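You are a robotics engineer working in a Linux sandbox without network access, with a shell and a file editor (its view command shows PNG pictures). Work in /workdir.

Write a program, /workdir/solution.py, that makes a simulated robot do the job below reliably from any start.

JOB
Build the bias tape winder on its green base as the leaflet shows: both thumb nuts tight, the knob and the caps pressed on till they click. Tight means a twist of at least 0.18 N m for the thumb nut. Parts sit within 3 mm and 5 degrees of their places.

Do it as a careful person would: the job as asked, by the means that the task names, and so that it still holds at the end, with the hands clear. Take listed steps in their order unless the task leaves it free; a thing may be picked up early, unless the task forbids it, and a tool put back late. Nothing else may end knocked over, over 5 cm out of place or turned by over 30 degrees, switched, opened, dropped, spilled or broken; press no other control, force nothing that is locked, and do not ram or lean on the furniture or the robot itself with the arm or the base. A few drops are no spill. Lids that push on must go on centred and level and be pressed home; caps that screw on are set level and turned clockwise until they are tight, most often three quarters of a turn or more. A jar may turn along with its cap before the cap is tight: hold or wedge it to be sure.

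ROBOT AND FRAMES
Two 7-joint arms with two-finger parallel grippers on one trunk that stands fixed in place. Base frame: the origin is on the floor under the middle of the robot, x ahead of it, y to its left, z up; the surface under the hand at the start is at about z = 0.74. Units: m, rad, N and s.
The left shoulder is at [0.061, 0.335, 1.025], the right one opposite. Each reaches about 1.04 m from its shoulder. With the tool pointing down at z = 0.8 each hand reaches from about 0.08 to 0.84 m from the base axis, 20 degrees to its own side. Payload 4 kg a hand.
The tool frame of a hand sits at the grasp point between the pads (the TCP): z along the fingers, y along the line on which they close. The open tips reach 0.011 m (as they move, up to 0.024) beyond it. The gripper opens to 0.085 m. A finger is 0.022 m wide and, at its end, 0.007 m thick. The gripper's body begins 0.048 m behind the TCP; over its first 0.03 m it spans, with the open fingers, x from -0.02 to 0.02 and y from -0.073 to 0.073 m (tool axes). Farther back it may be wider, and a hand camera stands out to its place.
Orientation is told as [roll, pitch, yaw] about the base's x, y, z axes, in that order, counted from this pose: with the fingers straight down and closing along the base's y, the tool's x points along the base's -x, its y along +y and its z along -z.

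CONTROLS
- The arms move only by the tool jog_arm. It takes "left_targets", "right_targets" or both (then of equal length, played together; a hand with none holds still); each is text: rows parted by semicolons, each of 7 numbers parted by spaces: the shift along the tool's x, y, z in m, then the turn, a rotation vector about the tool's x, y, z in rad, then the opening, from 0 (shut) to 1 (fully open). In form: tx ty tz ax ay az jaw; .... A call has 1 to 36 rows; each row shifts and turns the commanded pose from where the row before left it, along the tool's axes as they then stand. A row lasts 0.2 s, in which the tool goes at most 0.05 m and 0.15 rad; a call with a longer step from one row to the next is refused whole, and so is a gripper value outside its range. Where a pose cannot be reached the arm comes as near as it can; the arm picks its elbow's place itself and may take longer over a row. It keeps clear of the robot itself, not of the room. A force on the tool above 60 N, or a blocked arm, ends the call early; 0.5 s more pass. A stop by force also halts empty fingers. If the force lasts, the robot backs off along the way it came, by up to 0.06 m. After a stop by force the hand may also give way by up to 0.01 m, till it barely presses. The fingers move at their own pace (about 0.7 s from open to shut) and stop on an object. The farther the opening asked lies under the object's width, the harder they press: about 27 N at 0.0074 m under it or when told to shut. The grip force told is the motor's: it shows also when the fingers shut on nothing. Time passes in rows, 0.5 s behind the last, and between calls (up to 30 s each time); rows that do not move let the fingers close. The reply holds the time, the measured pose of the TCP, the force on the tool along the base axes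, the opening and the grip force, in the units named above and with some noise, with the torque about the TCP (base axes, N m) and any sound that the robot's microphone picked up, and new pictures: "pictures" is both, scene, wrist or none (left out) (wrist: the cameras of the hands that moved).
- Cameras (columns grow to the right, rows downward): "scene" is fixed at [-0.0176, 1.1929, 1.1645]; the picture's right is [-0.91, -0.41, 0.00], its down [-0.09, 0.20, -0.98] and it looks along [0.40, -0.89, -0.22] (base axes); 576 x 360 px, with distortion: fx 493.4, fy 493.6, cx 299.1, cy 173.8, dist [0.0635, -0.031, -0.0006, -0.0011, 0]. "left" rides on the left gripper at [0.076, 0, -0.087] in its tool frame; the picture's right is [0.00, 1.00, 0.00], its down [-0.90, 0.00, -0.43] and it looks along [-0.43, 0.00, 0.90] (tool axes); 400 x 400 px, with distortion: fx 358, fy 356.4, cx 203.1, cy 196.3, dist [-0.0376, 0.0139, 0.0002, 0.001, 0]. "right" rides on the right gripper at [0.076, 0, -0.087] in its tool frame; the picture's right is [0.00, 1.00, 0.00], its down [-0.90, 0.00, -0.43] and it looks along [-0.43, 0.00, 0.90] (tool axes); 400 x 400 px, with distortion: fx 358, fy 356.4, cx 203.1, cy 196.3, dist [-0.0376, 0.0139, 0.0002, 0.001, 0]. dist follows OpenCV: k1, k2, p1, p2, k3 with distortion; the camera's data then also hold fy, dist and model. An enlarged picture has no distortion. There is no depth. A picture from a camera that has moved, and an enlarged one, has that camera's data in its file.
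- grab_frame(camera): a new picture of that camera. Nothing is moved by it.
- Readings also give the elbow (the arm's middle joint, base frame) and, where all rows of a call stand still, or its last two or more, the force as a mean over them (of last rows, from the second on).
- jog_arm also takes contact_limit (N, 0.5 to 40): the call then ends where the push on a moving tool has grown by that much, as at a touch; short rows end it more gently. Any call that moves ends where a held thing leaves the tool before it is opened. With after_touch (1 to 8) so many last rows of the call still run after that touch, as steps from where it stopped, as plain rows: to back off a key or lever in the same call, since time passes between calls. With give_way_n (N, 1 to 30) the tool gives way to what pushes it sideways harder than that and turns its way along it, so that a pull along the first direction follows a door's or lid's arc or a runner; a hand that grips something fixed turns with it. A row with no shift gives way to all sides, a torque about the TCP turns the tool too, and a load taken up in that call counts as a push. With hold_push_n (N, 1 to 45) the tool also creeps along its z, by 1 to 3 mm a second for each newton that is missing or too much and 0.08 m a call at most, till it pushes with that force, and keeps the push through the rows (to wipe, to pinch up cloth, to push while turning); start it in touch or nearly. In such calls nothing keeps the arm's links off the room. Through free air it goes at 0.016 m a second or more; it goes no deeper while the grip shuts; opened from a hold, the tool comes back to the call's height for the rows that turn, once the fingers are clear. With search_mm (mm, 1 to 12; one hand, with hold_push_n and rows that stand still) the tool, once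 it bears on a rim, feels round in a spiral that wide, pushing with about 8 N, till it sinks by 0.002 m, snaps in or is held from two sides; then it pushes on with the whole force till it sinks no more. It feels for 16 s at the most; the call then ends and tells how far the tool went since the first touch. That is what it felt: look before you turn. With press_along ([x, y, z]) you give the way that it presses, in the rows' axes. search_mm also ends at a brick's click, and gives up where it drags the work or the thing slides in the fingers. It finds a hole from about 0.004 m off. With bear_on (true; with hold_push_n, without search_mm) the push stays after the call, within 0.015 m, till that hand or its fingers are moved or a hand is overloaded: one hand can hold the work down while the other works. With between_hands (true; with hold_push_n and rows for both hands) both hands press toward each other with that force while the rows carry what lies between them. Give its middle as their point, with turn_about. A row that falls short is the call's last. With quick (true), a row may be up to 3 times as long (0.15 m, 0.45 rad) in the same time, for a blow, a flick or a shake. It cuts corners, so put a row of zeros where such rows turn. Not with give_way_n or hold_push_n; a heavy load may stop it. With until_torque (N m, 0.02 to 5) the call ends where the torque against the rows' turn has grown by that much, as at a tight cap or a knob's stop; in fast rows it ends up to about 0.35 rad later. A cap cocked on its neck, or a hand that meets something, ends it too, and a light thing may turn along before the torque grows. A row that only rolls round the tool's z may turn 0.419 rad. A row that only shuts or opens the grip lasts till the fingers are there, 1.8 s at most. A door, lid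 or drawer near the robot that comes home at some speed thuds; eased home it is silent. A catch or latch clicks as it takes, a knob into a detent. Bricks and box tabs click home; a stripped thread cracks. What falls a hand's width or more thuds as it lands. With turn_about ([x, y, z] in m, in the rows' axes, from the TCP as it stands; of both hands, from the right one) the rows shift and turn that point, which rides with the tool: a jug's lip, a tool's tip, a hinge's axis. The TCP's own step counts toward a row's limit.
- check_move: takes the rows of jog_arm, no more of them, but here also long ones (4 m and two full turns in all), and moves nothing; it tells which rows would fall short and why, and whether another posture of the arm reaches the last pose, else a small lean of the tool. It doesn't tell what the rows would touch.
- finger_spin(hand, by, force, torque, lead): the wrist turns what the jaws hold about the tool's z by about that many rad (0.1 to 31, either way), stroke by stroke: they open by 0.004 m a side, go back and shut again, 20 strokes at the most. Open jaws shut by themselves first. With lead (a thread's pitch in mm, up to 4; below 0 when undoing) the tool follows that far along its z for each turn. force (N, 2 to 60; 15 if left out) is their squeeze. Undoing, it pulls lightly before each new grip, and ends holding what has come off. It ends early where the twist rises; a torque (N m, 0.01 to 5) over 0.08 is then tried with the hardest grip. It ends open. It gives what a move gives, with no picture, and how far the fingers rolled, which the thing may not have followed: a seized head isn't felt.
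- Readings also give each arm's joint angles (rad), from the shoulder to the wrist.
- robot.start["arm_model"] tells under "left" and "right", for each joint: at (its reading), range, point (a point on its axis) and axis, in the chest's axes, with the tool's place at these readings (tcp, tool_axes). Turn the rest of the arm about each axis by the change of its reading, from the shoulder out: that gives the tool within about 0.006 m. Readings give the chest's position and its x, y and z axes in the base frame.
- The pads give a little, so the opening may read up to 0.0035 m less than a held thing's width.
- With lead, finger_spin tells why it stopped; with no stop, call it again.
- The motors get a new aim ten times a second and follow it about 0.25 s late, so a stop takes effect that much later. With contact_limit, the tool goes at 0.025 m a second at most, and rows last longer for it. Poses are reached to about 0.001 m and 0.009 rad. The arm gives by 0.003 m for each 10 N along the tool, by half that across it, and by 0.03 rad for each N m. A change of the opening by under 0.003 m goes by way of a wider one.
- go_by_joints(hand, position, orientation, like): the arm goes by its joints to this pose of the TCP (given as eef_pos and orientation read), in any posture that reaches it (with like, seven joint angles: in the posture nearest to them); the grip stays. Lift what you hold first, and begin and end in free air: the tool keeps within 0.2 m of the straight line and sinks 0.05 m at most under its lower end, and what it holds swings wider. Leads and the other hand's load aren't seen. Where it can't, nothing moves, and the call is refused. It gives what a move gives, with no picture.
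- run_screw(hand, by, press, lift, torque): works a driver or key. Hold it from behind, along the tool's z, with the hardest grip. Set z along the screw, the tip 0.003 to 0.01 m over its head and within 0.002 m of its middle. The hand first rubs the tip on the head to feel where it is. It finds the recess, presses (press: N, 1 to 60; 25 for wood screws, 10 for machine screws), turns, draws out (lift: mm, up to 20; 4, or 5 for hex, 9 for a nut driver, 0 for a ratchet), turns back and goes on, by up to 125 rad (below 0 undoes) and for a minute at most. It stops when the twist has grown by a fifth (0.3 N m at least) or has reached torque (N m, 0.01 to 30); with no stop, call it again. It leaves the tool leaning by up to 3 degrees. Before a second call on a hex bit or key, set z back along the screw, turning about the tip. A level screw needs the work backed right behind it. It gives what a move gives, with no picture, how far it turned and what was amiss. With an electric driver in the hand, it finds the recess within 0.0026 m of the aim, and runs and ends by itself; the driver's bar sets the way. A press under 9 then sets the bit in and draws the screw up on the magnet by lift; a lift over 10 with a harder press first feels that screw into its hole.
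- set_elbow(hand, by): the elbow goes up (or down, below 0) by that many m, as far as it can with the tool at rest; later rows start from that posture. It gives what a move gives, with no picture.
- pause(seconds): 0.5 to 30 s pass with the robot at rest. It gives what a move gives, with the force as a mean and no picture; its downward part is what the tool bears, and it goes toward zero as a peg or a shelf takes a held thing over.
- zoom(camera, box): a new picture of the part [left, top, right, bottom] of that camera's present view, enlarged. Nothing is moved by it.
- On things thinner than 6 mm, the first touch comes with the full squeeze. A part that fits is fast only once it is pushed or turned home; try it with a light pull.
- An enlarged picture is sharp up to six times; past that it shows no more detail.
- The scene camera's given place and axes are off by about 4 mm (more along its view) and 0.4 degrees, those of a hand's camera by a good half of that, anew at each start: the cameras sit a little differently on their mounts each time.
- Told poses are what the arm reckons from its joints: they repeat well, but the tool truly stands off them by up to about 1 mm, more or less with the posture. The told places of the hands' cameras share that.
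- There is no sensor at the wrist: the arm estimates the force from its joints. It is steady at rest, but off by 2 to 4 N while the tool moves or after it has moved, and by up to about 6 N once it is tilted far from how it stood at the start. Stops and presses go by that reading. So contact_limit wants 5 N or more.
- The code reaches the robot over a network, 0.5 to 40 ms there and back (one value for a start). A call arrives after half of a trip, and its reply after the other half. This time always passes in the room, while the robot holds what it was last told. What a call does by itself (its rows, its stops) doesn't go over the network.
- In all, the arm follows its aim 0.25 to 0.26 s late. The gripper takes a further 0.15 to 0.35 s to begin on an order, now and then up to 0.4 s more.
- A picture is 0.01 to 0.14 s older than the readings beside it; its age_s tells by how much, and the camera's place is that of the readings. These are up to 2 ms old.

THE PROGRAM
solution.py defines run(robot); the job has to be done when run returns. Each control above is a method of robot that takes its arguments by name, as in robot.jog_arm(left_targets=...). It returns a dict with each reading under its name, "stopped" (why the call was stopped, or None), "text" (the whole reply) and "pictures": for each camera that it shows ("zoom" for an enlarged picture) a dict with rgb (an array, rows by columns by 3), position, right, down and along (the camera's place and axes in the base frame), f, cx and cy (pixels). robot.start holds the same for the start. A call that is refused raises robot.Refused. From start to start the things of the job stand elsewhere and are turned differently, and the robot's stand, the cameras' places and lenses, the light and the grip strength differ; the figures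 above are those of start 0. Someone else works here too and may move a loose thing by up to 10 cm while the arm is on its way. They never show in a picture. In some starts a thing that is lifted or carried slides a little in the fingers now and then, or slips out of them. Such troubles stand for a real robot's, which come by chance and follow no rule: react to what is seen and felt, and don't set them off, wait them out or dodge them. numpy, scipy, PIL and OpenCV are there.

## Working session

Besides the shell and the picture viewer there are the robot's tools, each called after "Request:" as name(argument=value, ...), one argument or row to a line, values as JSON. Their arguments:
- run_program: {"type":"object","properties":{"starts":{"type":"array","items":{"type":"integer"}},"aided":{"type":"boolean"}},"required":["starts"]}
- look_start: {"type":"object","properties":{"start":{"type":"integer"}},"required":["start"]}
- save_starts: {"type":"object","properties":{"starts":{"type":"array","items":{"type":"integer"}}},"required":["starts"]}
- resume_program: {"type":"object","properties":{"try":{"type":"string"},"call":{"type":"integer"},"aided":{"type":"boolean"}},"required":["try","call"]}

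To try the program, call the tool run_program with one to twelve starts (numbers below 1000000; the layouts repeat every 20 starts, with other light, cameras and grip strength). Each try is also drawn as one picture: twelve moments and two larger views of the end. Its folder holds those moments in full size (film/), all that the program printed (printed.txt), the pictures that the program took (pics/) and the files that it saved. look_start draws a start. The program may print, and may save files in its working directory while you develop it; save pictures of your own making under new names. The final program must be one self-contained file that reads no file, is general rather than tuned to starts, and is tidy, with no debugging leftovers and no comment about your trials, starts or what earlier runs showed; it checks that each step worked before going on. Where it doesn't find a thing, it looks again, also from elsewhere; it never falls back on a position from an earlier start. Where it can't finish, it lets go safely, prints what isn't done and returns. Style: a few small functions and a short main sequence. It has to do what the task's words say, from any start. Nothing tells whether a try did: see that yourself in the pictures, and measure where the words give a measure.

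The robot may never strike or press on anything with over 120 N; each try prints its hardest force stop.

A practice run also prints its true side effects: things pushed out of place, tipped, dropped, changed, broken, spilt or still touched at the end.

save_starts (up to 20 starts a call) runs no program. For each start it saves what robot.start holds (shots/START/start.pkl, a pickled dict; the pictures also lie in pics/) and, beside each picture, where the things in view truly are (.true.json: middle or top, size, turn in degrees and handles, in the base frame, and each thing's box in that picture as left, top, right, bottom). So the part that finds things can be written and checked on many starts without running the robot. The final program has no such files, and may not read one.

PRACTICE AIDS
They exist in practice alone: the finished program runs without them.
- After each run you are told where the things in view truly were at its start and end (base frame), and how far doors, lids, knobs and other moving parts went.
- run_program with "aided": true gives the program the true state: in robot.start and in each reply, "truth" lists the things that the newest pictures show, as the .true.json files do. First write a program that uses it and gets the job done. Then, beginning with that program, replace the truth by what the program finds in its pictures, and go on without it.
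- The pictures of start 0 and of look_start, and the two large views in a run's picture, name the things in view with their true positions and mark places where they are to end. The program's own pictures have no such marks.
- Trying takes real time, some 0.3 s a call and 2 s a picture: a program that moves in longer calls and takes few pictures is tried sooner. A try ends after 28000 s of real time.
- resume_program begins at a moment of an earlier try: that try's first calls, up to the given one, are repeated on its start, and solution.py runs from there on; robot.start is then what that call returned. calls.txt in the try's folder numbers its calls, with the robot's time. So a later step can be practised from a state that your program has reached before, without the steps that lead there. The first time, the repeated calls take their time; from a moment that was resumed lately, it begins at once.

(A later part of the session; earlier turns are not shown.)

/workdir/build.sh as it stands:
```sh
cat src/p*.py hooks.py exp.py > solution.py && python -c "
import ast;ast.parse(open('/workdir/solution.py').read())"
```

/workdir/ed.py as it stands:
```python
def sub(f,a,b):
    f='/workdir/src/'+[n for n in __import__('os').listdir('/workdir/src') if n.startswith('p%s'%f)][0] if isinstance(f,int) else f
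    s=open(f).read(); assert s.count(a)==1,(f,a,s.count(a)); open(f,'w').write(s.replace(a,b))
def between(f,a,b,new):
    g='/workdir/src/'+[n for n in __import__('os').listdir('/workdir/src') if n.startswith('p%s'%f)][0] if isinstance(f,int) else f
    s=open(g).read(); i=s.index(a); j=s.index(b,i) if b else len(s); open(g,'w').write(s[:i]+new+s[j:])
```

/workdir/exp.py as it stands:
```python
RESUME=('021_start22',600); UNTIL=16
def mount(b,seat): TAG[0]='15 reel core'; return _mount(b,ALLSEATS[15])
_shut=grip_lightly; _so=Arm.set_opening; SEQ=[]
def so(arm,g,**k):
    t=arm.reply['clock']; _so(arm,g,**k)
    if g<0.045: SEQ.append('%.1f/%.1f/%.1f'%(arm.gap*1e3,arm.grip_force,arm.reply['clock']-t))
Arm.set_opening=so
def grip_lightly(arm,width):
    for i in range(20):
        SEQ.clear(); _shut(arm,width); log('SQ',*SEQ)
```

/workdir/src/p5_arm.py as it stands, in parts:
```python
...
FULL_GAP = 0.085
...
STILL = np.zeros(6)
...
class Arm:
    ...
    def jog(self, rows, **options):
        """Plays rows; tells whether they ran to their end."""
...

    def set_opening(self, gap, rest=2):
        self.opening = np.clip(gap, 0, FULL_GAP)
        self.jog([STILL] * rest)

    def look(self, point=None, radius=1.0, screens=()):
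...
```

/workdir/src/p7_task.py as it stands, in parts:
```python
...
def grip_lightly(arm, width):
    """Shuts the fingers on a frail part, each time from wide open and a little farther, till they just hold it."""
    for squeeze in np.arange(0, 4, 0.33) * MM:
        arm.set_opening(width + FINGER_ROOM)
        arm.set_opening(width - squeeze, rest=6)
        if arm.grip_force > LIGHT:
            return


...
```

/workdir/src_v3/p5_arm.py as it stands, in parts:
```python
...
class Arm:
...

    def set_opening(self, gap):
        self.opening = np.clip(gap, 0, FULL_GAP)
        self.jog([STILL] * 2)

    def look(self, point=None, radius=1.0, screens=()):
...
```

```bash
cd /workdir && python - <<'E'
from ed import *
sub(5,'''    def set_opening(self, gap, rest=2):
        self.opening = np.clip(gap, 0, FULL_GAP)
        self.jog([STILL] * rest)
''','''    def set_opening(self, gap):
        self.opening = np.clip(gap, 0, FULL_GAP)
        self.jog([STILL] * 2)
''')
sub(7,"width - squeeze, rest=6)","width - squeeze)")
E
: > exp.py; sh build.sh; cat src/p1*.py src/p2*.py
```

```text
# ---------------------------------------------------------------- shapes

def polygon(corners):
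    angles = np.arange(corners) * TURN / corners
    return np.c_[np.cos(angles), np.sin(angles)]


def toothed(teeth):
    """The outline of a module 3 gear with a tooth on its x axis."""
    flank = np.array([-3.7 - 2.3j, -1.6 - 2.05j, 0 - 1.85j, 2.4 - 0.8j]) + 1.5 * teeth
    rim = np.outer(np.exp(1j * TURN * np.arange(teeth) / teeth), np.r_[flank, flank[::-1].conj()]).ravel()
    return np.c_[rim.real, rim.imag]


def link(x0, radius0, x1, radius1):
    """The outline round two discs on the x axis."""
    ends = np.r_[polygon(16) * radius0 + (x0, 0), polygon(16) * radius1 + (x1, 0)]
    return cv2.convexHull(ends.astype(np.float32))[:, 0].astype(float)


def spread(loop, count):
    """Evenly spaced points on a closed line, and the line's direction at each."""
    sides = np.roll(loop, -1, axis=0) - loop
    starts = np.r_[0, np.cumsum(norm(sides, axis=1))]
    way = (np.arange(count) + 0.5) * starts[-1] / count
    side = np.searchsorted(starts, way) - 1
    along = unit(sides[side])
    return loop[side] + along * (way - starts[side])[:, None], along


class Loft:
    """A solid or a hole: an outline that is scaled by a profile of (scale, z), from the foot up."""

    def __init__(self, outline, profile, at=(0, 0), hole=False):
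        self.scales, self.heights = np.array(profile, float).T * MM
        self.at, self.hole = np.array(at) * MM, hole
        self.rings = np.array([np.c_[outline * scale + self.at, np.full(len(outline), z)]
                               for scale, z in zip(self.scales, self.heights)])
        self.low, self.high = self.rings.min((0, 1)) - MM, self.rings.max((0, 1)) + MM
        rim = spread(outline, 2000)[0]
        self.radii = np.interp(np.linspace(-np.pi, np.pi, 1441), np.arctan2(rim[:, 1], rim[:, 0]),
                               norm(rim, axis=1), period=TURN)

    def holds(self, points, margin):
        """Which points lie more than margin inside."""
        result = np.all((points > self.low) & (points < self.high), axis=-1)
        flat, z = points[result][:, :2] - self.at, points[result][:, 2]
        scales = [np.interp(z + side * margin, self.heights, self.scales, -1, -1) for side in (-1, 1)]
        scale = np.minimum(*scales) if margin > 0 else np.maximum(*scales)
        radius = self.radii[np.rint(np.arctan2(flat[:, 1], flat[:, 0]) * 1440 / TURN).astype(int) + 720]
        result[result] = norm(flat, axis=1) < radius * scale - margin
        return result

    def rims(self):
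        for ring in self.rings:
            length = norm(np.roll(ring, 1, axis=0) - ring, axis=1).sum()
            yield spread(ring, int(np.clip(length / (1.5 * MM), 20, 201)))

    def flanks(self, eye):
        """Points and directions on the lines where the side turns away from the eye."""
        for foot, top in zip(self.rings, self.rings[1:]):
            count = int((top[0, 2] - foot[0, 2]) / (1.5 * MM))
            facing = (np.cross(np.roll(foot, -1, axis=0) - foot, top - foot) * (eye - foot)).sum(1) > 0
            for i in np.flatnonzero(facing != np.roll(facing, 1)) if count else ():
                steps = (np.arange(count)[:, None] + 0.5) / count
                yield foot[i] + steps * (top[i] - foot[i]), np.tile(unit(top[i] - foot[i]), (count, 1))


class Shape:
    """Solids less holes. A part's origin is in the middle of its foot. Smooth sides show only their outline."""

    RAY = np.r_[np.geomspace(0.6, 30, 30), np.arange(34, 130, 4)] * MM

    def __init__(self, *lofts, smooth=False):
        self.lofts, self.smooth = sorted(lofts, key=lambda loft: loft.hole), smooth
        self.rims = [rim for loft in lofts for rim in loft.rims()]
        self.corners = np.concatenate([points for points, _ in self.rims])
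        self.low, self.high = self.corners.min(0), self.corners.max(0)
        self.box = np.c_[self.low, self.high][None]
        self.middle, self.size = (self.low + self.high) / 2, self.high - self.low
        self.radius = norm(self.corners - self.middle, axis=1).max()
        grid = np.random.default_rng(0).uniform(self.low, self.high, (3000, 3))
        self.body = grid[self.holds(grid, 0.5 * MM)][:300]
        walls = [np.linspace(foot, top, int((top - foot)[0, 2] / (4 * MM)) + 1).reshape(-1, 3)
                 for loft in lofts for foot, top in zip(loft.rings, loft.rings[1:])]
        cloud = np.concatenate([self.corners, *walls])
        self.cloud = cloud[np.unique(cloud // (4 * MM), axis=0, return_index=True)[1]]

    def holds(self, points, margin=0.2 * MM):
        inside = np.zeros(points.shape[:-1], bool)
        for loft in self.lofts:
            inside = inside & ~loft.holds(points, -margin) if loft.hole else inside | loft.holds(points, margin)
        return inside

    def hides(self, points, eye):
        rays = points[:, None] + unit(eye - points)[:, None] * self.RAY[:, None]
        return self.holds(rays).any(1)

    def edges(self, eye):
        """Points and directions on the edges that the eye sees."""
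        lines = self.rims + [line for loft in self.lofts for line in loft.flanks(eye)]
        points, along = map(np.concatenate, zip(*lines))
        seen = ~self.hides(points, eye) & ~self.holds(points)
        if self.smooth:
            on_ends = np.abs(points[:, 2] - self.middle[2]) > self.size[2] / 2 - MM
            seen &= on_ends | ~self.hides(points, 2 * points - eye)
        return points[seen], along[seen]


ROUND = polygon(48)
SQUARE = np.array([(1, 1), (-1, 1), (-1, -1), (1, -1)], float)


def turned(*profile, at=(0, 0)):
    return Loft(ROUND, profile, at)


def bore(radius, top, chamfer=0.0, at=(0, 0), outline=ROUND):
    mouth = [(radius, top - chamfer)] if chamfer else []
    return Loft(outline, [(radius, 0), *mouth, (radius + chamfer, top)], at, hole=True)


def block(x, y, z):
    """A box between the given limits."""
    return Loft(SQUARE * (np.ptp(x) / 2, np.ptp(y) / 2), [(1, z[0]), (1, z[1])], (np.mean(x), np.mean(y)))


def gear(teeth, *hub):
    return Shape(Loft(toothed(teeth), [(1, 0), (1, 10)]), *hub)


def pin(radius, top, at, foot=0):
    return turned((radius, foot), (radius, top - 1.5), (radius - 1, top), at=at)


SQUARE_HUB = turned((11.9, 10), (11.9, 32.6)), Loft(SQUARE, [(8.3, 33), (8.3, 43.5), (6.8, 45)]), bore(5.25, 45)
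STUDS, STUD_TOP = [(-142.6, 0), (142.2, 0)], 55.3
SHAFTS, SHAFT_TOPS = [(-67.8, 0), (8.1, 0), (60.1, 0)], (67.3, 45.3, 99.3)
POST, POST_TOP = (107.1, -44), 76.2
CRANK_PIN = (44, 0)

SHAPES = {
    "base": Shape(Loft(SQUARE * (167, 55.6), [(1, -13), (1, -1.2)], at=(0, -6)),
                  *[pin(3.9, STUD_TOP, at) for at in STUDS], *[pin(4.95, top, at) for at, top in zip(SHAFTS, SHAFT_TOPS)],
                  turned((6.9, 0), (6.9, 40.5), at=POST), pin(3, POST_TOP, POST, foot=41),
                  *[turned((3.95, 0), (3.95, 1.6), at=at) for at in product((-155.2, 155.2), (-50, 38))]),
    "leaflet": Shape(*[block((-215, 215), (0.58 * z - 2, 160), (z, z + 20)) for z in range(0, 260, 20)]),
    "furniture": Shape(block((500, 560), (-10, 330), (95, 130)), block((-540, -480), (-200, 400), (40, 70))),
    "square hub": Shape(*SQUARE_HUB),
    "thrust collar": Shape(turned((10, 0.5), (10, 9.5), (9.5, 10)), bore(5.35, 10, 0.65)),
    "large gear": gear(28, *SQUARE_HUB),
    "idler gear": gear(22, turned((11.9, 10), (11.9, 21.6), (11.5, 22)), bore(5.25, 22)),
    "small gear": gear(12, *SQUARE_HUB),
    "bridge pillar": Shape(turned((9, 0.4), (9, 32.6), (8.6, 33)), bore(4.35, 33, 0.65)),
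    "bridge plate": Shape(Loft(link(-138.5, 19, 138.5, 19), [(1, 0), (1, 8)]),
                          *[bore(radius, 8, at=at) for radius, at in zip((4.3, 4.3, 12.4, 5.6, 12.4), STUDS + SHAFTS)]),
    "thumb nut": Shape(turned((8.4, 0), (8.4, 6), (13.1, 6), (13.7, 7), (13.7, 15), (13, 16)), bore(4.3, 16, 0.7)),
    "guide roller": Shape(turned((9.5, 0), (9.5, 2.9), (8, 4.7), (8, 27.3), (9.5, 29.1), (9.5, 32)), bore(3.3, 32, 0.5)),
    "crank arm": Shape(Loft(link(0, 17, 44, 10), [(1, 0), (1, 12.8)]), bore(8.7, 12.8, outline=SQUARE),
                       pin(3.95, 33, CRANK_PIN, foot=12.8)),
    "lower reel flange": Shape(turned((45, 0), (45, 3.5), (16.4, 3.5), (16.4, 14.5), (14.9, 16)),
                               bore(8.7, 16, outline=SQUARE)),
    "reel core": Shape(turned((20.3, 0.4), (20.3, 24.6), (19.9, 25)), bore(16.9, 25, 0.65)),
    "upper reel flange": Shape(turned((45, 0), (45, 3.5), (11, 3.5), (11, 15.5), (10.5, 16)), bore(5.3, 16, 0.5)),
    "knob": Shape(turned((9.4, 0), (10.6, 3.5), (11.6, 30), (9, 35)), bore(4.5, 20), smooth=True),
    "cap": Shape(turned((10, 0), (10.9, 1.2), (10.9, 12), (7.9, 16)), bore(5.4, 11), smooth=True),
}


# ---------------------------------------------------------------- pictures

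class View:
    """An enlarged picture, the pose of its camera, and the (shape, pose) of what may block it."""

    def __init__(self, picture, told, mount, screens=()):
        self.told, self.camera, self.screens = told, told @ mount, list(screens)
        self.f, self.centre = picture["f"], np.array([picture["cx"], picture["cy"]])
        self.rgb = picture["rgb"]
        self.tones, self.grains = np.log(self.rgb.astype(np.float32) + 20), {}

    def pixels(self, points):
        local = apply(inv(self.camera), points)
        return local[..., :2] / np.maximum(local[..., 2:], 0.01) * self.f + self.centre

    def on_level(self, pixels, z):
        """Where the rays through the pixels meet the level plane at z."""
        flat = (pixels - self.centre) / self.f
        rays = flat @ self.camera[:3, :2].T + self.camera[:3, 2]
        return self.camera[:3, 3] + rays * (z - self.camera[2, 3]) / np.minimum(rays[..., 2:], -0.01)

    def pixel_size(self, point):
        return apply(inv(self.camera), point)[2] / self.f

    @staticmethod
    def sample(image, pixels):
        return cv2.remap(image, pixels.astype(np.float32), None, cv2.INTER_LINEAR, borderMode=cv2.BORDER_REPLICATE)

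    def sees(self, points):
        pixels = self.pixels(points)
        seen = np.all((pixels > 2) & (pixels < np.array(self.rgb.shape[1::-1]) - 3), axis=1)
        for shape, place in self.screens:
            back = inv(place)
            seen[seen] = ~shape.hides(apply(back, points[seen]), apply(back, self.camera[:3, 3]))
        return seen

    def edges(self, shape, place):
        """The shape's edge points in view, with the directions along and across each edge."""
        eye = self.camera[:3, 3]
        points, along = shape.edges(apply(inv(place), eye))
        points, along = apply(place, points), along @ place[:3, :3].T
        seen = self.sees(points)
        return points[seen], along[seen], unit(np.cross(along, points - eye))[seen]

    @cached_property
    def tints(self):
        """Brightness, redness and blueness of each pixel, counted from the commonest warm tint: the table's."""
        tints = cv2.transform(cv2.GaussianBlur(self.tones, (0, 0), 1), np.array([[1 / 3] * 3, [1, -1, 0], [0, -1, 1]]))
        some = tints[::14, ::14].reshape(-1, 3)
        warmth = some[:, 1] - some[:, 2]
        warm = some[warmth >= np.median(warmth)]
        alike = np.exp(-(((warm[:, None] - warm) / (0.3, 0.04, 0.07)) ** 2).sum(2))
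        return tints - np.average(warm, axis=0, weights=alike[alike.sum(1).argmax()]).astype(np.float32)

    def grain(self, blur):
        """The edge in each pixel, as a vector at twice its angle, in units of the picture's noise."""
        blur = round(max(blur, 0.8), 1)
        if blur not in self.grains:
            tones = cv2.GaussianBlur(self.tones, (0, 0), blur)
            dx, dy = cv2.Scharr(tones, -1, 1, 0), cv2.Scharr(tones, -1, 0, 1)
            parts = [cv2.transform(part, np.ones((1, 3))) for part in (dx * dx - dy * dy, 2 * dx * dy)]
            self.grains[blur] = cv2.merge(parts) / (np.median(cv2.magnitude(*parts)[::3, ::3]) + 1e-6)
        return self.grains[blur]

    def normals(self, points, along):
        """The directions that the grain has on edges that run along these lines."""
        way = unit(self.pixels(points + along * 0.1 * MM) - self.pixels(points))
        return np.c_[way[:, 1] ** 2 - way[:, 0] ** 2, -2 * way[:, 0] * way[:, 1]][:, None]

    def edge_offsets(self, points, along, across, span):
        """How far across from each point the picture has an edge, and how clear it is (0 to 1)."""
        pixel = self.pixel_size(points.mean(0))
        span = max(span, 1.2 * pixel)
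        offsets = np.linspace(-2.5, 2.5, 31) * span
        grain = self.sample(self.grain(span / pixel / 4), self.pixels(points[:, None] + across[:, None] * offsets[:, None]))
        slope = np.sqrt(np.maximum(3 * (grain * self.normals(points, along)).sum(2) - 2 * norm(grain, axis=2), 0))
        left, mid, right = slope[:, :-2], slope[:, 1:-1], slope[:, 2:]
        clear = mid ** 2 / (mid ** 2 + 3 * mid + 30) * ((mid >= left) & (mid > right))
        best = np.arange(len(points)), np.argmax(clear * np.exp(-0.5 * (offsets[1:-1] / span) ** 2), axis=1)
        near = np.exp(-0.5 * ((offsets - offsets[1:-1][best[1], None]) / max(1.5 * pixel, span / 3)) ** 2) * slope ** 4
        return near @ offsets / (near.sum(1) + 1e-9), clear[best]

    def evidence(self, shape, place, shifts=np.zeros((1, 3)), tolerance=0.25 * MM):
        """How well the shape's edges show (0 to 1) for each shift of its pose, and how many edge points are in view."""
        points, along, _ = self.edges(shape, place)
        count = len(points)
        if count < 12:
            return np.zeros(len(shifts)), count
        points, along = points[::count // 250 + 1], along[::count // 250 + 1]
        middle = points.mean(0)
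        pixels = self.pixels(points)[:, None] + self.pixels(middle + shifts) - self.pixels(middle)
        grain = self.sample(self.grain(tolerance / self.pixel_size(middle)), pixels)
        size = cv2.magnitude(*cv2.split(grain))
        return (np.maximum(2 * (grain * self.normals(points, along)).sum(2) - size, 0) / (size + 20)).mean(0), count

    def agreement(self, shape, place):
        return self.evidence(shape, place)[0][0]

    def support(self, shape, place, *options):
        """How many edge points show, beyond what shows by chance."""
        shares, count = self.evidence(shape, place, *options)
        return (shares - 0.25) * count


def level_shifts(reach, pitch):
    steps = np.arange(-int(reach / pitch), int(reach / pitch) + 1) * pitch
    return np.array([(x, y, 0) for x, y in product(steps, steps) if np.hypot(x, y) <= reach])


def search(view, shape, guesses, reach, pitch=0.7 * MM):
    """The pose that agrees best with the view, among the guesses shifted level by up to reach."""
    shifts = level_shifts(reach, pitch)
    scores = np.array([view.evidence(shape, guess, shifts, pitch * 0.6)[0] for guess in guesses])
    guess, shift = np.unravel_index(scores.argmax(), scores.shape)
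    return nudged(guesses[guess], shifts[shift])


def triangulate(views, shape, guesses, reach):
    """The guess that the views support best, shifted to where their lines of sight to it meet."""
    shifts = level_shifts(reach, 1.2 * MM)
    scores = np.array([[view.support(shape, guess, shifts, 0.7 * MM) for view in views] for guess in guesses])
    best = scores.max(2).sum(1).argmax()
    eyes = np.array([view.camera[:3, 3] for view in views]) - apply(guesses[best], shape.middle)
    across = [np.eye(3) - np.outer(ray, ray) for ray in unit(shifts[scores[best].argmax(1)] - eyes)]
    return nudged(guesses[best], np.linalg.solve(sum(across), sum(map(np.dot, across, eyes))))


def robust_step(rows, offsets, weights, span, drift, leeway):
    """The least-squares step that meets the offsets, ignoring outliers and staying within leeway."""
    step = np.zeros(len(leeway))
    for scale in (1.0, 0.6, 0.4, 0.4):
        trust = weights / (1 + ((offsets - rows @ step) / (span * scale)) ** 2) ** 2 / (0.5 * MM) ** 2
        step = np.linalg.solve((rows.T * trust) @ rows + np.diag(leeway ** -2.0),
                               (rows.T * trust) @ offsets - drift / leeway ** 2)
    return step


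# Leeways: how far a pose may be shifted along, and turned about, each axis.
ON_LEVEL = np.array([0.01, 0.01, 1e-5, 1e-5, 1e-5, 0.2])
ON_ANY_LEVEL = np.array([0.01, 0.01, 0.01, 1e-5, 1e-5, 0.2])
ANYHOW = np.array([0.01, 0.01, 0.01, 0.2, 0.2, 0.2])
IN_HAND = np.array([0.001, 0.0005, 0.004, 0.002, 0.1, 0.1])
ON_PIN = np.array([0.0005, 0.0005, 0.003, 0.01, 0.01, 0.2])
FROM_AFAR = (2.5, 2, 1.5, 1, 0.7, 0.4, 0.25)  # how far off an edge is looked for, round by round (mm)


def fit(views, shape, guess, leeway=ON_LEVEL, spans=(1.5, 0.8, 0.4, 0.25), frame=np.eye(4)):
    """The pose at which the shape's edges lie on those of the views, within a leeway along the frame's axes."""
    place, axes = guess, frame[:3, :3]
    for span in np.array(spans) * MM:
        found = []
        for view in views:
            points, along, across = view.edges(shape, place)
            if len(points):
                rows = np.c_[across @ axes, np.cross(points - place[:3, 3], across) @ axes]
                found.append((rows, *view.edge_offsets(points, along, across, span)))
        if found:
            drift = np.r_[(place - guess)[:3, 3] @ axes, turn_of(place @ inv(guess)) @ axes]
            step = robust_step(*map(np.concatenate, zip(*found)), span, drift, leeway)
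            place = nudged(place, axes @ step[:3], axes @ step[3:])
    return place


def fit_mount(views, shape, place, spans=(12, 2, 1.5, 1, 0.7, 0.5, 0.4, 0.3)):
    """How the camera truly sits on its mount, and the pose of a shape seen from several sides."""
    mount = np.eye(4)
    leeway = np.r_[ON_LEVEL, [0.002] * 3, [0.004] * 3]
    for span in np.array(spans) * MM:
        found = []
        for view in views:
            view.camera = view.told @ mount
            points, along, across = view.edges(shape, place)
            axes, eye = view.told[:3, :3], view.camera[:3, 3]
            rows = np.c_[across, np.cross(points - place[:3, 3], across),
                         -across @ axes, -np.cross(points - eye, across) @ axes]
            if span > 5 * MM:
                shift = (search(view, shape, [place], span, 1.2 * MM) - place)[:3, 3]
                found.append((rows, across @ shift, np.full(len(rows), 0.01)))
            elif len(rows):
                found.append((rows, *view.edge_offsets(points, along, across, span)))
        drift = np.r_[np.zeros(6), mount[:3, 3], turn_of(mount)]
        step = robust_step(*map(np.concatenate, zip(*found)), span, drift, leeway)
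        place, mount = nudged(place, step[:3], step[3:6]), nudged(mount, step[6:9], step[9:])
    return mount, place
```

```bash
cd /workdir && cat src/p4*.py; cat src/p*.py | awk '{ if (length($0)>120) n++; if (length($0)>130) m++ } END {print n, m, NR}'; python -m pyflakes --version 2>&1 | head -1
```

```text
# ---------------------------------------------------------------- finding things in pictures

TABLE_TOP = (-0.448, -0.197), (0.464, 0.42)  # two corners, in the axes of the base that is screwed to it


def unexplained(view, kit, things):
    """The mask of the pixels that show the table top, or something on it that is none of the things."""
    pixels = np.dstack(np.meshgrid(*map(np.arange, view.rgb.shape[1::-1])))
    area = cv2.inRange(apply(inv(kit), view.on_level(pixels, TABLE_Z))[..., :2], *TABLE_TOP) // 255
    for thing in things:
        for loft in thing.kind.shape.lofts if thing.kind is not FURNITURE else ():
            outline = cv2.convexHull(view.pixels(apply(thing.place, loft.rings.reshape(-1, 3))).astype(np.int32))
            cv2.polylines(cv2.fillConvexPoly(area, outline, 0), [outline], True, 0, 3)
    return area


def tinted(view, kind, area=1):
    """For each tint of the kind, the mask of the pixels in the area that have it."""
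    return [cv2.morphologyEx(cv2.inRange(view.tints, low, high) * area, cv2.MORPH_OPEN, np.ones((3, 3)))
            for low, high in kind.tints]


def stray_edges(view, kit, things):
    """The mask of the edges over the table that belong to none of the things."""
    area = unexplained(view, kit, [thing for thing in things if thing.kind is LEAFLET])
    for thing in things:
        for pixel in view.pixels(view.edges(thing.kind.shape, thing.place)[0]) if thing.kind is not LEAFLET else ():
            cv2.circle(area, np.rint(pixel).astype(int), 4, 0, -1)
    return cv2.morphologyEx(area * (norm(view.grain(0), axis=2) > 60), cv2.MORPH_CLOSE, np.ones((7, 7)))


def patches(view, masks, z):
    """The outlines of the patches in the masks, on the level z."""
    return [view.on_level(outline[:, 0], z) for mask in masks
            for outline in cv2.findContours(mask, cv2.RETR_EXTERNAL, cv2.CHAIN_APPROX_NONE)[0] if len(outline) > 25]


def spins(kind, place):
    """The pose turned about the thing's middle, in fine steps till it looks the same again."""
    period = TURN / kind.symmetry if kind.symmetry else 0
    count = int(period * kind.shape.size[0] / (10 * MM))
    middle = pose(*kind.shape.middle)
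    return [place @ middle @ pose(yaw=step * period / (2 * count + 1)) @ inv(middle) for step in range(-count, count + 1)]


def lying(kind, middle, tilt):
    """The poses of a part with its middle at a point, at one tilt and turned every way."""
    count = 37 if kind.symmetry or tilt % 180 else 1
    return [pose(*middle, np.radians(tilt), 0, step * TURN / count) @ pose(*-kind.shape.middle) for step in range(count)]


def set_on(shape, place, level=TABLE_Z):
    """The pose raised or lowered till the shape rests on the level."""
    return raised(place, level - apply(place, shape.corners)[:, 2].min())


def guesses_from(patch, kind, level, topples):
    """The poses in which a thing of this kind could make the patch. A long thing may show one end only."""
    shape = kind.shape
    (x, y), sides, angle = cv2.minAreaRect(patch[:, :2].astype(np.float32))
    narrowest = shape.size.min() if topples else shape.size[1]
    if not (0.4 * shape.size[0] < max(sides) < 2.2 * shape.radius + 0.012 and 0.55 * narrowest < min(sides)):
        return []
    from_middle = pose(*-shape.middle[:2])
    if shape.radius < 0.1:
        toppled = [set_on(shape, place, level) for tilt in topples for place in lying(kind, (x, y, 0), tilt)]
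        return spins(kind, pose(x, y, level) @ from_middle) + toppled
    yaw, slack = np.radians(angle + 90 * (sides[1] > sides[0])), (shape.size[0] - max(sides)) / 2
    return [pose(x, y, level, yaw=yaw + flip + twist) @ pose(end * slack) @ from_middle
            for flip in (0, np.pi) for end in (-1, 1) for twist in (-0.02, 0, 0.02)]


def in_phase(view, kind, place):
    """The pose of a gear, turned by whole teeth so that its square hub agrees with the view too."""
    if kind.teeth <= kind.symmetry:
        return place
    most = kind.teeth // kind.symmetry // 2
    phases = [place @ pose(yaw=tooth * TURN / kind.teeth) for tooth in range(-most, most + 1)]
    return search(view, SHAPES["square hub"], phases, 0)


def spot(view, kind, masks, level=TABLE_Z, topples=()):
    """Where the masks may cover a thing of this kind: pairs of agreement and pose."""
    for patch in patches(view, masks, level + kind.shape.body[:, 2].mean()):
        guesses = guesses_from(patch, kind, level, topples)
        if guesses:
            place = fit([view], kind.shape, search(view, kind.shape, guesses, 10 * MM, 1.1 * MM), spans=(1.2, 0.7))
            yield view.agreement(kind.shape, place), place


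def locate(views, part):
    """The pose of a part, however it lies, from close pictures taken from several sides."""
    shape, middle, found = part.kind.shape, pose(*part.kind.shape.middle), []
    for tilt in (0, *part.kind.topples):
        place = part.place
        for reach in (25 * MM, 8 * MM):
            guesses = lying(part.kind, apply(place, shape.middle), tilt)
            place = triangulate(views, shape, guesses if shape.radius < 0.1 else [place, place @ pose(yaw=np.pi)], reach)
        found.append((1.1, fit(views, shape, place, ON_ANY_LEVEL)))
        for step in (8, 6, 5, 4, 3, 2):
            turns = np.r_[np.zeros((1, 3)), np.eye(3), -np.eye(3)] * step * MM / shape.radius
            place = triangulate(views, shape, [place @ nudged(middle, turn=turn) @ inv(middle) for turn in turns], 8 * MM)
        if part.kind.reversible and place[2, 2] < 0:
            place = place @ middle @ pose(roll=np.pi) @ inv(middle)
        found.append((1, fit(views, shape, place, ANYHOW, FROM_AFAR)))
    return max(found, key=lambda pair: pair[0] * sum(view.support(shape, pair[1])[0] for view in views))[1]


def missing(kind, things):
    return sum(seat.kind is kind for seat in SEATS) - sum(thing.kind is kind for thing in things)


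def clashes(part, things):
    """Whether the part would share its room with one of the things."""
    body = apply(part.place, part.kind.shape.body)
    return any(thing.kind.shape.holds(apply(inv(thing.place), body)).mean() > 0.15 for thing in things)


def fallen(kind, place, things):
    """The pose in which a part would end if it sank straight down, onto one of the things or the table."""
    lowest = set_on(kind.shape, place)
    for height in np.arange(0.11, 0, -0.004):
        if clashes(Thing(kind, raised(lowest, height - 0.008)), things):
            return raised(lowest, height)
    return lowest


def find_parts(views, kind, kit, things):
    """Adds to the things the parts of this kind that stand upright in the views."""
    found = [pair for view in views for pair in spot(view, kind, tinted(view, kind, unexplained(view, kit, things)))]
    for agreement, place in sorted(found, key=lambda pair: -pair[0]):
        twin = any(thing.kind is kind and apart(thing.place, place) < kind.shape.size[0] for thing in things)
        if missing(kind, things) and agreement > 0.28 and not twin:
            things.append(Thing(kind, place))


def sightings(view, kind, things):
    """Where the view may show a missing part, on the table or on top of the winder, the likeliest first."""
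    kit, twins = things[0].place, [thing for thing in things if thing.kind is kind]
    masks = [mask for known in (things, things[1:]) for mask in tinted(view, kind, unexplained(view, kit, known))]
    low = spot(view, kind, masks + [stray_edges(view, kit, things)], TABLE_Z, kind.topples)
    high = [(agreement, place) for agreement, place in
            spot(view, kind, tinted(view, kind, unexplained(view, kit, twins)), BASE_Z + 0.04, kind.topples)
            if room(BASE.shape.box, kit, [place[:3, 3]]) < 0.01]
    likely = []
    for agreement, place in sorted([*low, *high], key=lambda pair: -pair[0]):
        if agreement > 0.2 and not clashes(Thing(kind, place), likely):
            likely.append(Thing(kind, place))
    return likely


def find_leaflet(views, kit, things):
    """Adds the leaflet to the things: its foot is the straight front edge of what is white behind the base."""
    white = [patch for view in views for patch in patches(view, tinted(view, LEAFLET, unexplained(view, kit, things)), TABLE_Z)
             if norm(np.ptp(patch, axis=0)) > 0.06 and patch[:, 0].min() > kit[0, 3] + 0.1]
    if white:
        edges = []
        for yaw in np.arange(-0.3, 0.3, 0.005) + yaw_of(kit):
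            points = apply(pose(yaw=-yaw), np.concatenate(white))
            edges.append((points[points[:, 1] < np.percentile(points[:, 1], 0.3) + 5 * MM], yaw))
        edge, yaw = max(edges, key=lambda pair: len(pair[0]))
        things.append(Thing(LEAFLET, pose(yaw=yaw) @ pose(*(edge.min(0) + edge.max(0)) / 2)))


def identify(views, kit, things):
    for kind in BIG_KINDS:
        find_parts(views, kind, kit, things)
    find_leaflet(views, kit, things)
    for kind in SMALL_KINDS:
        find_parts(views, kind, kit, things)


26 3 1545
python3.13: No module named pyflakes
```

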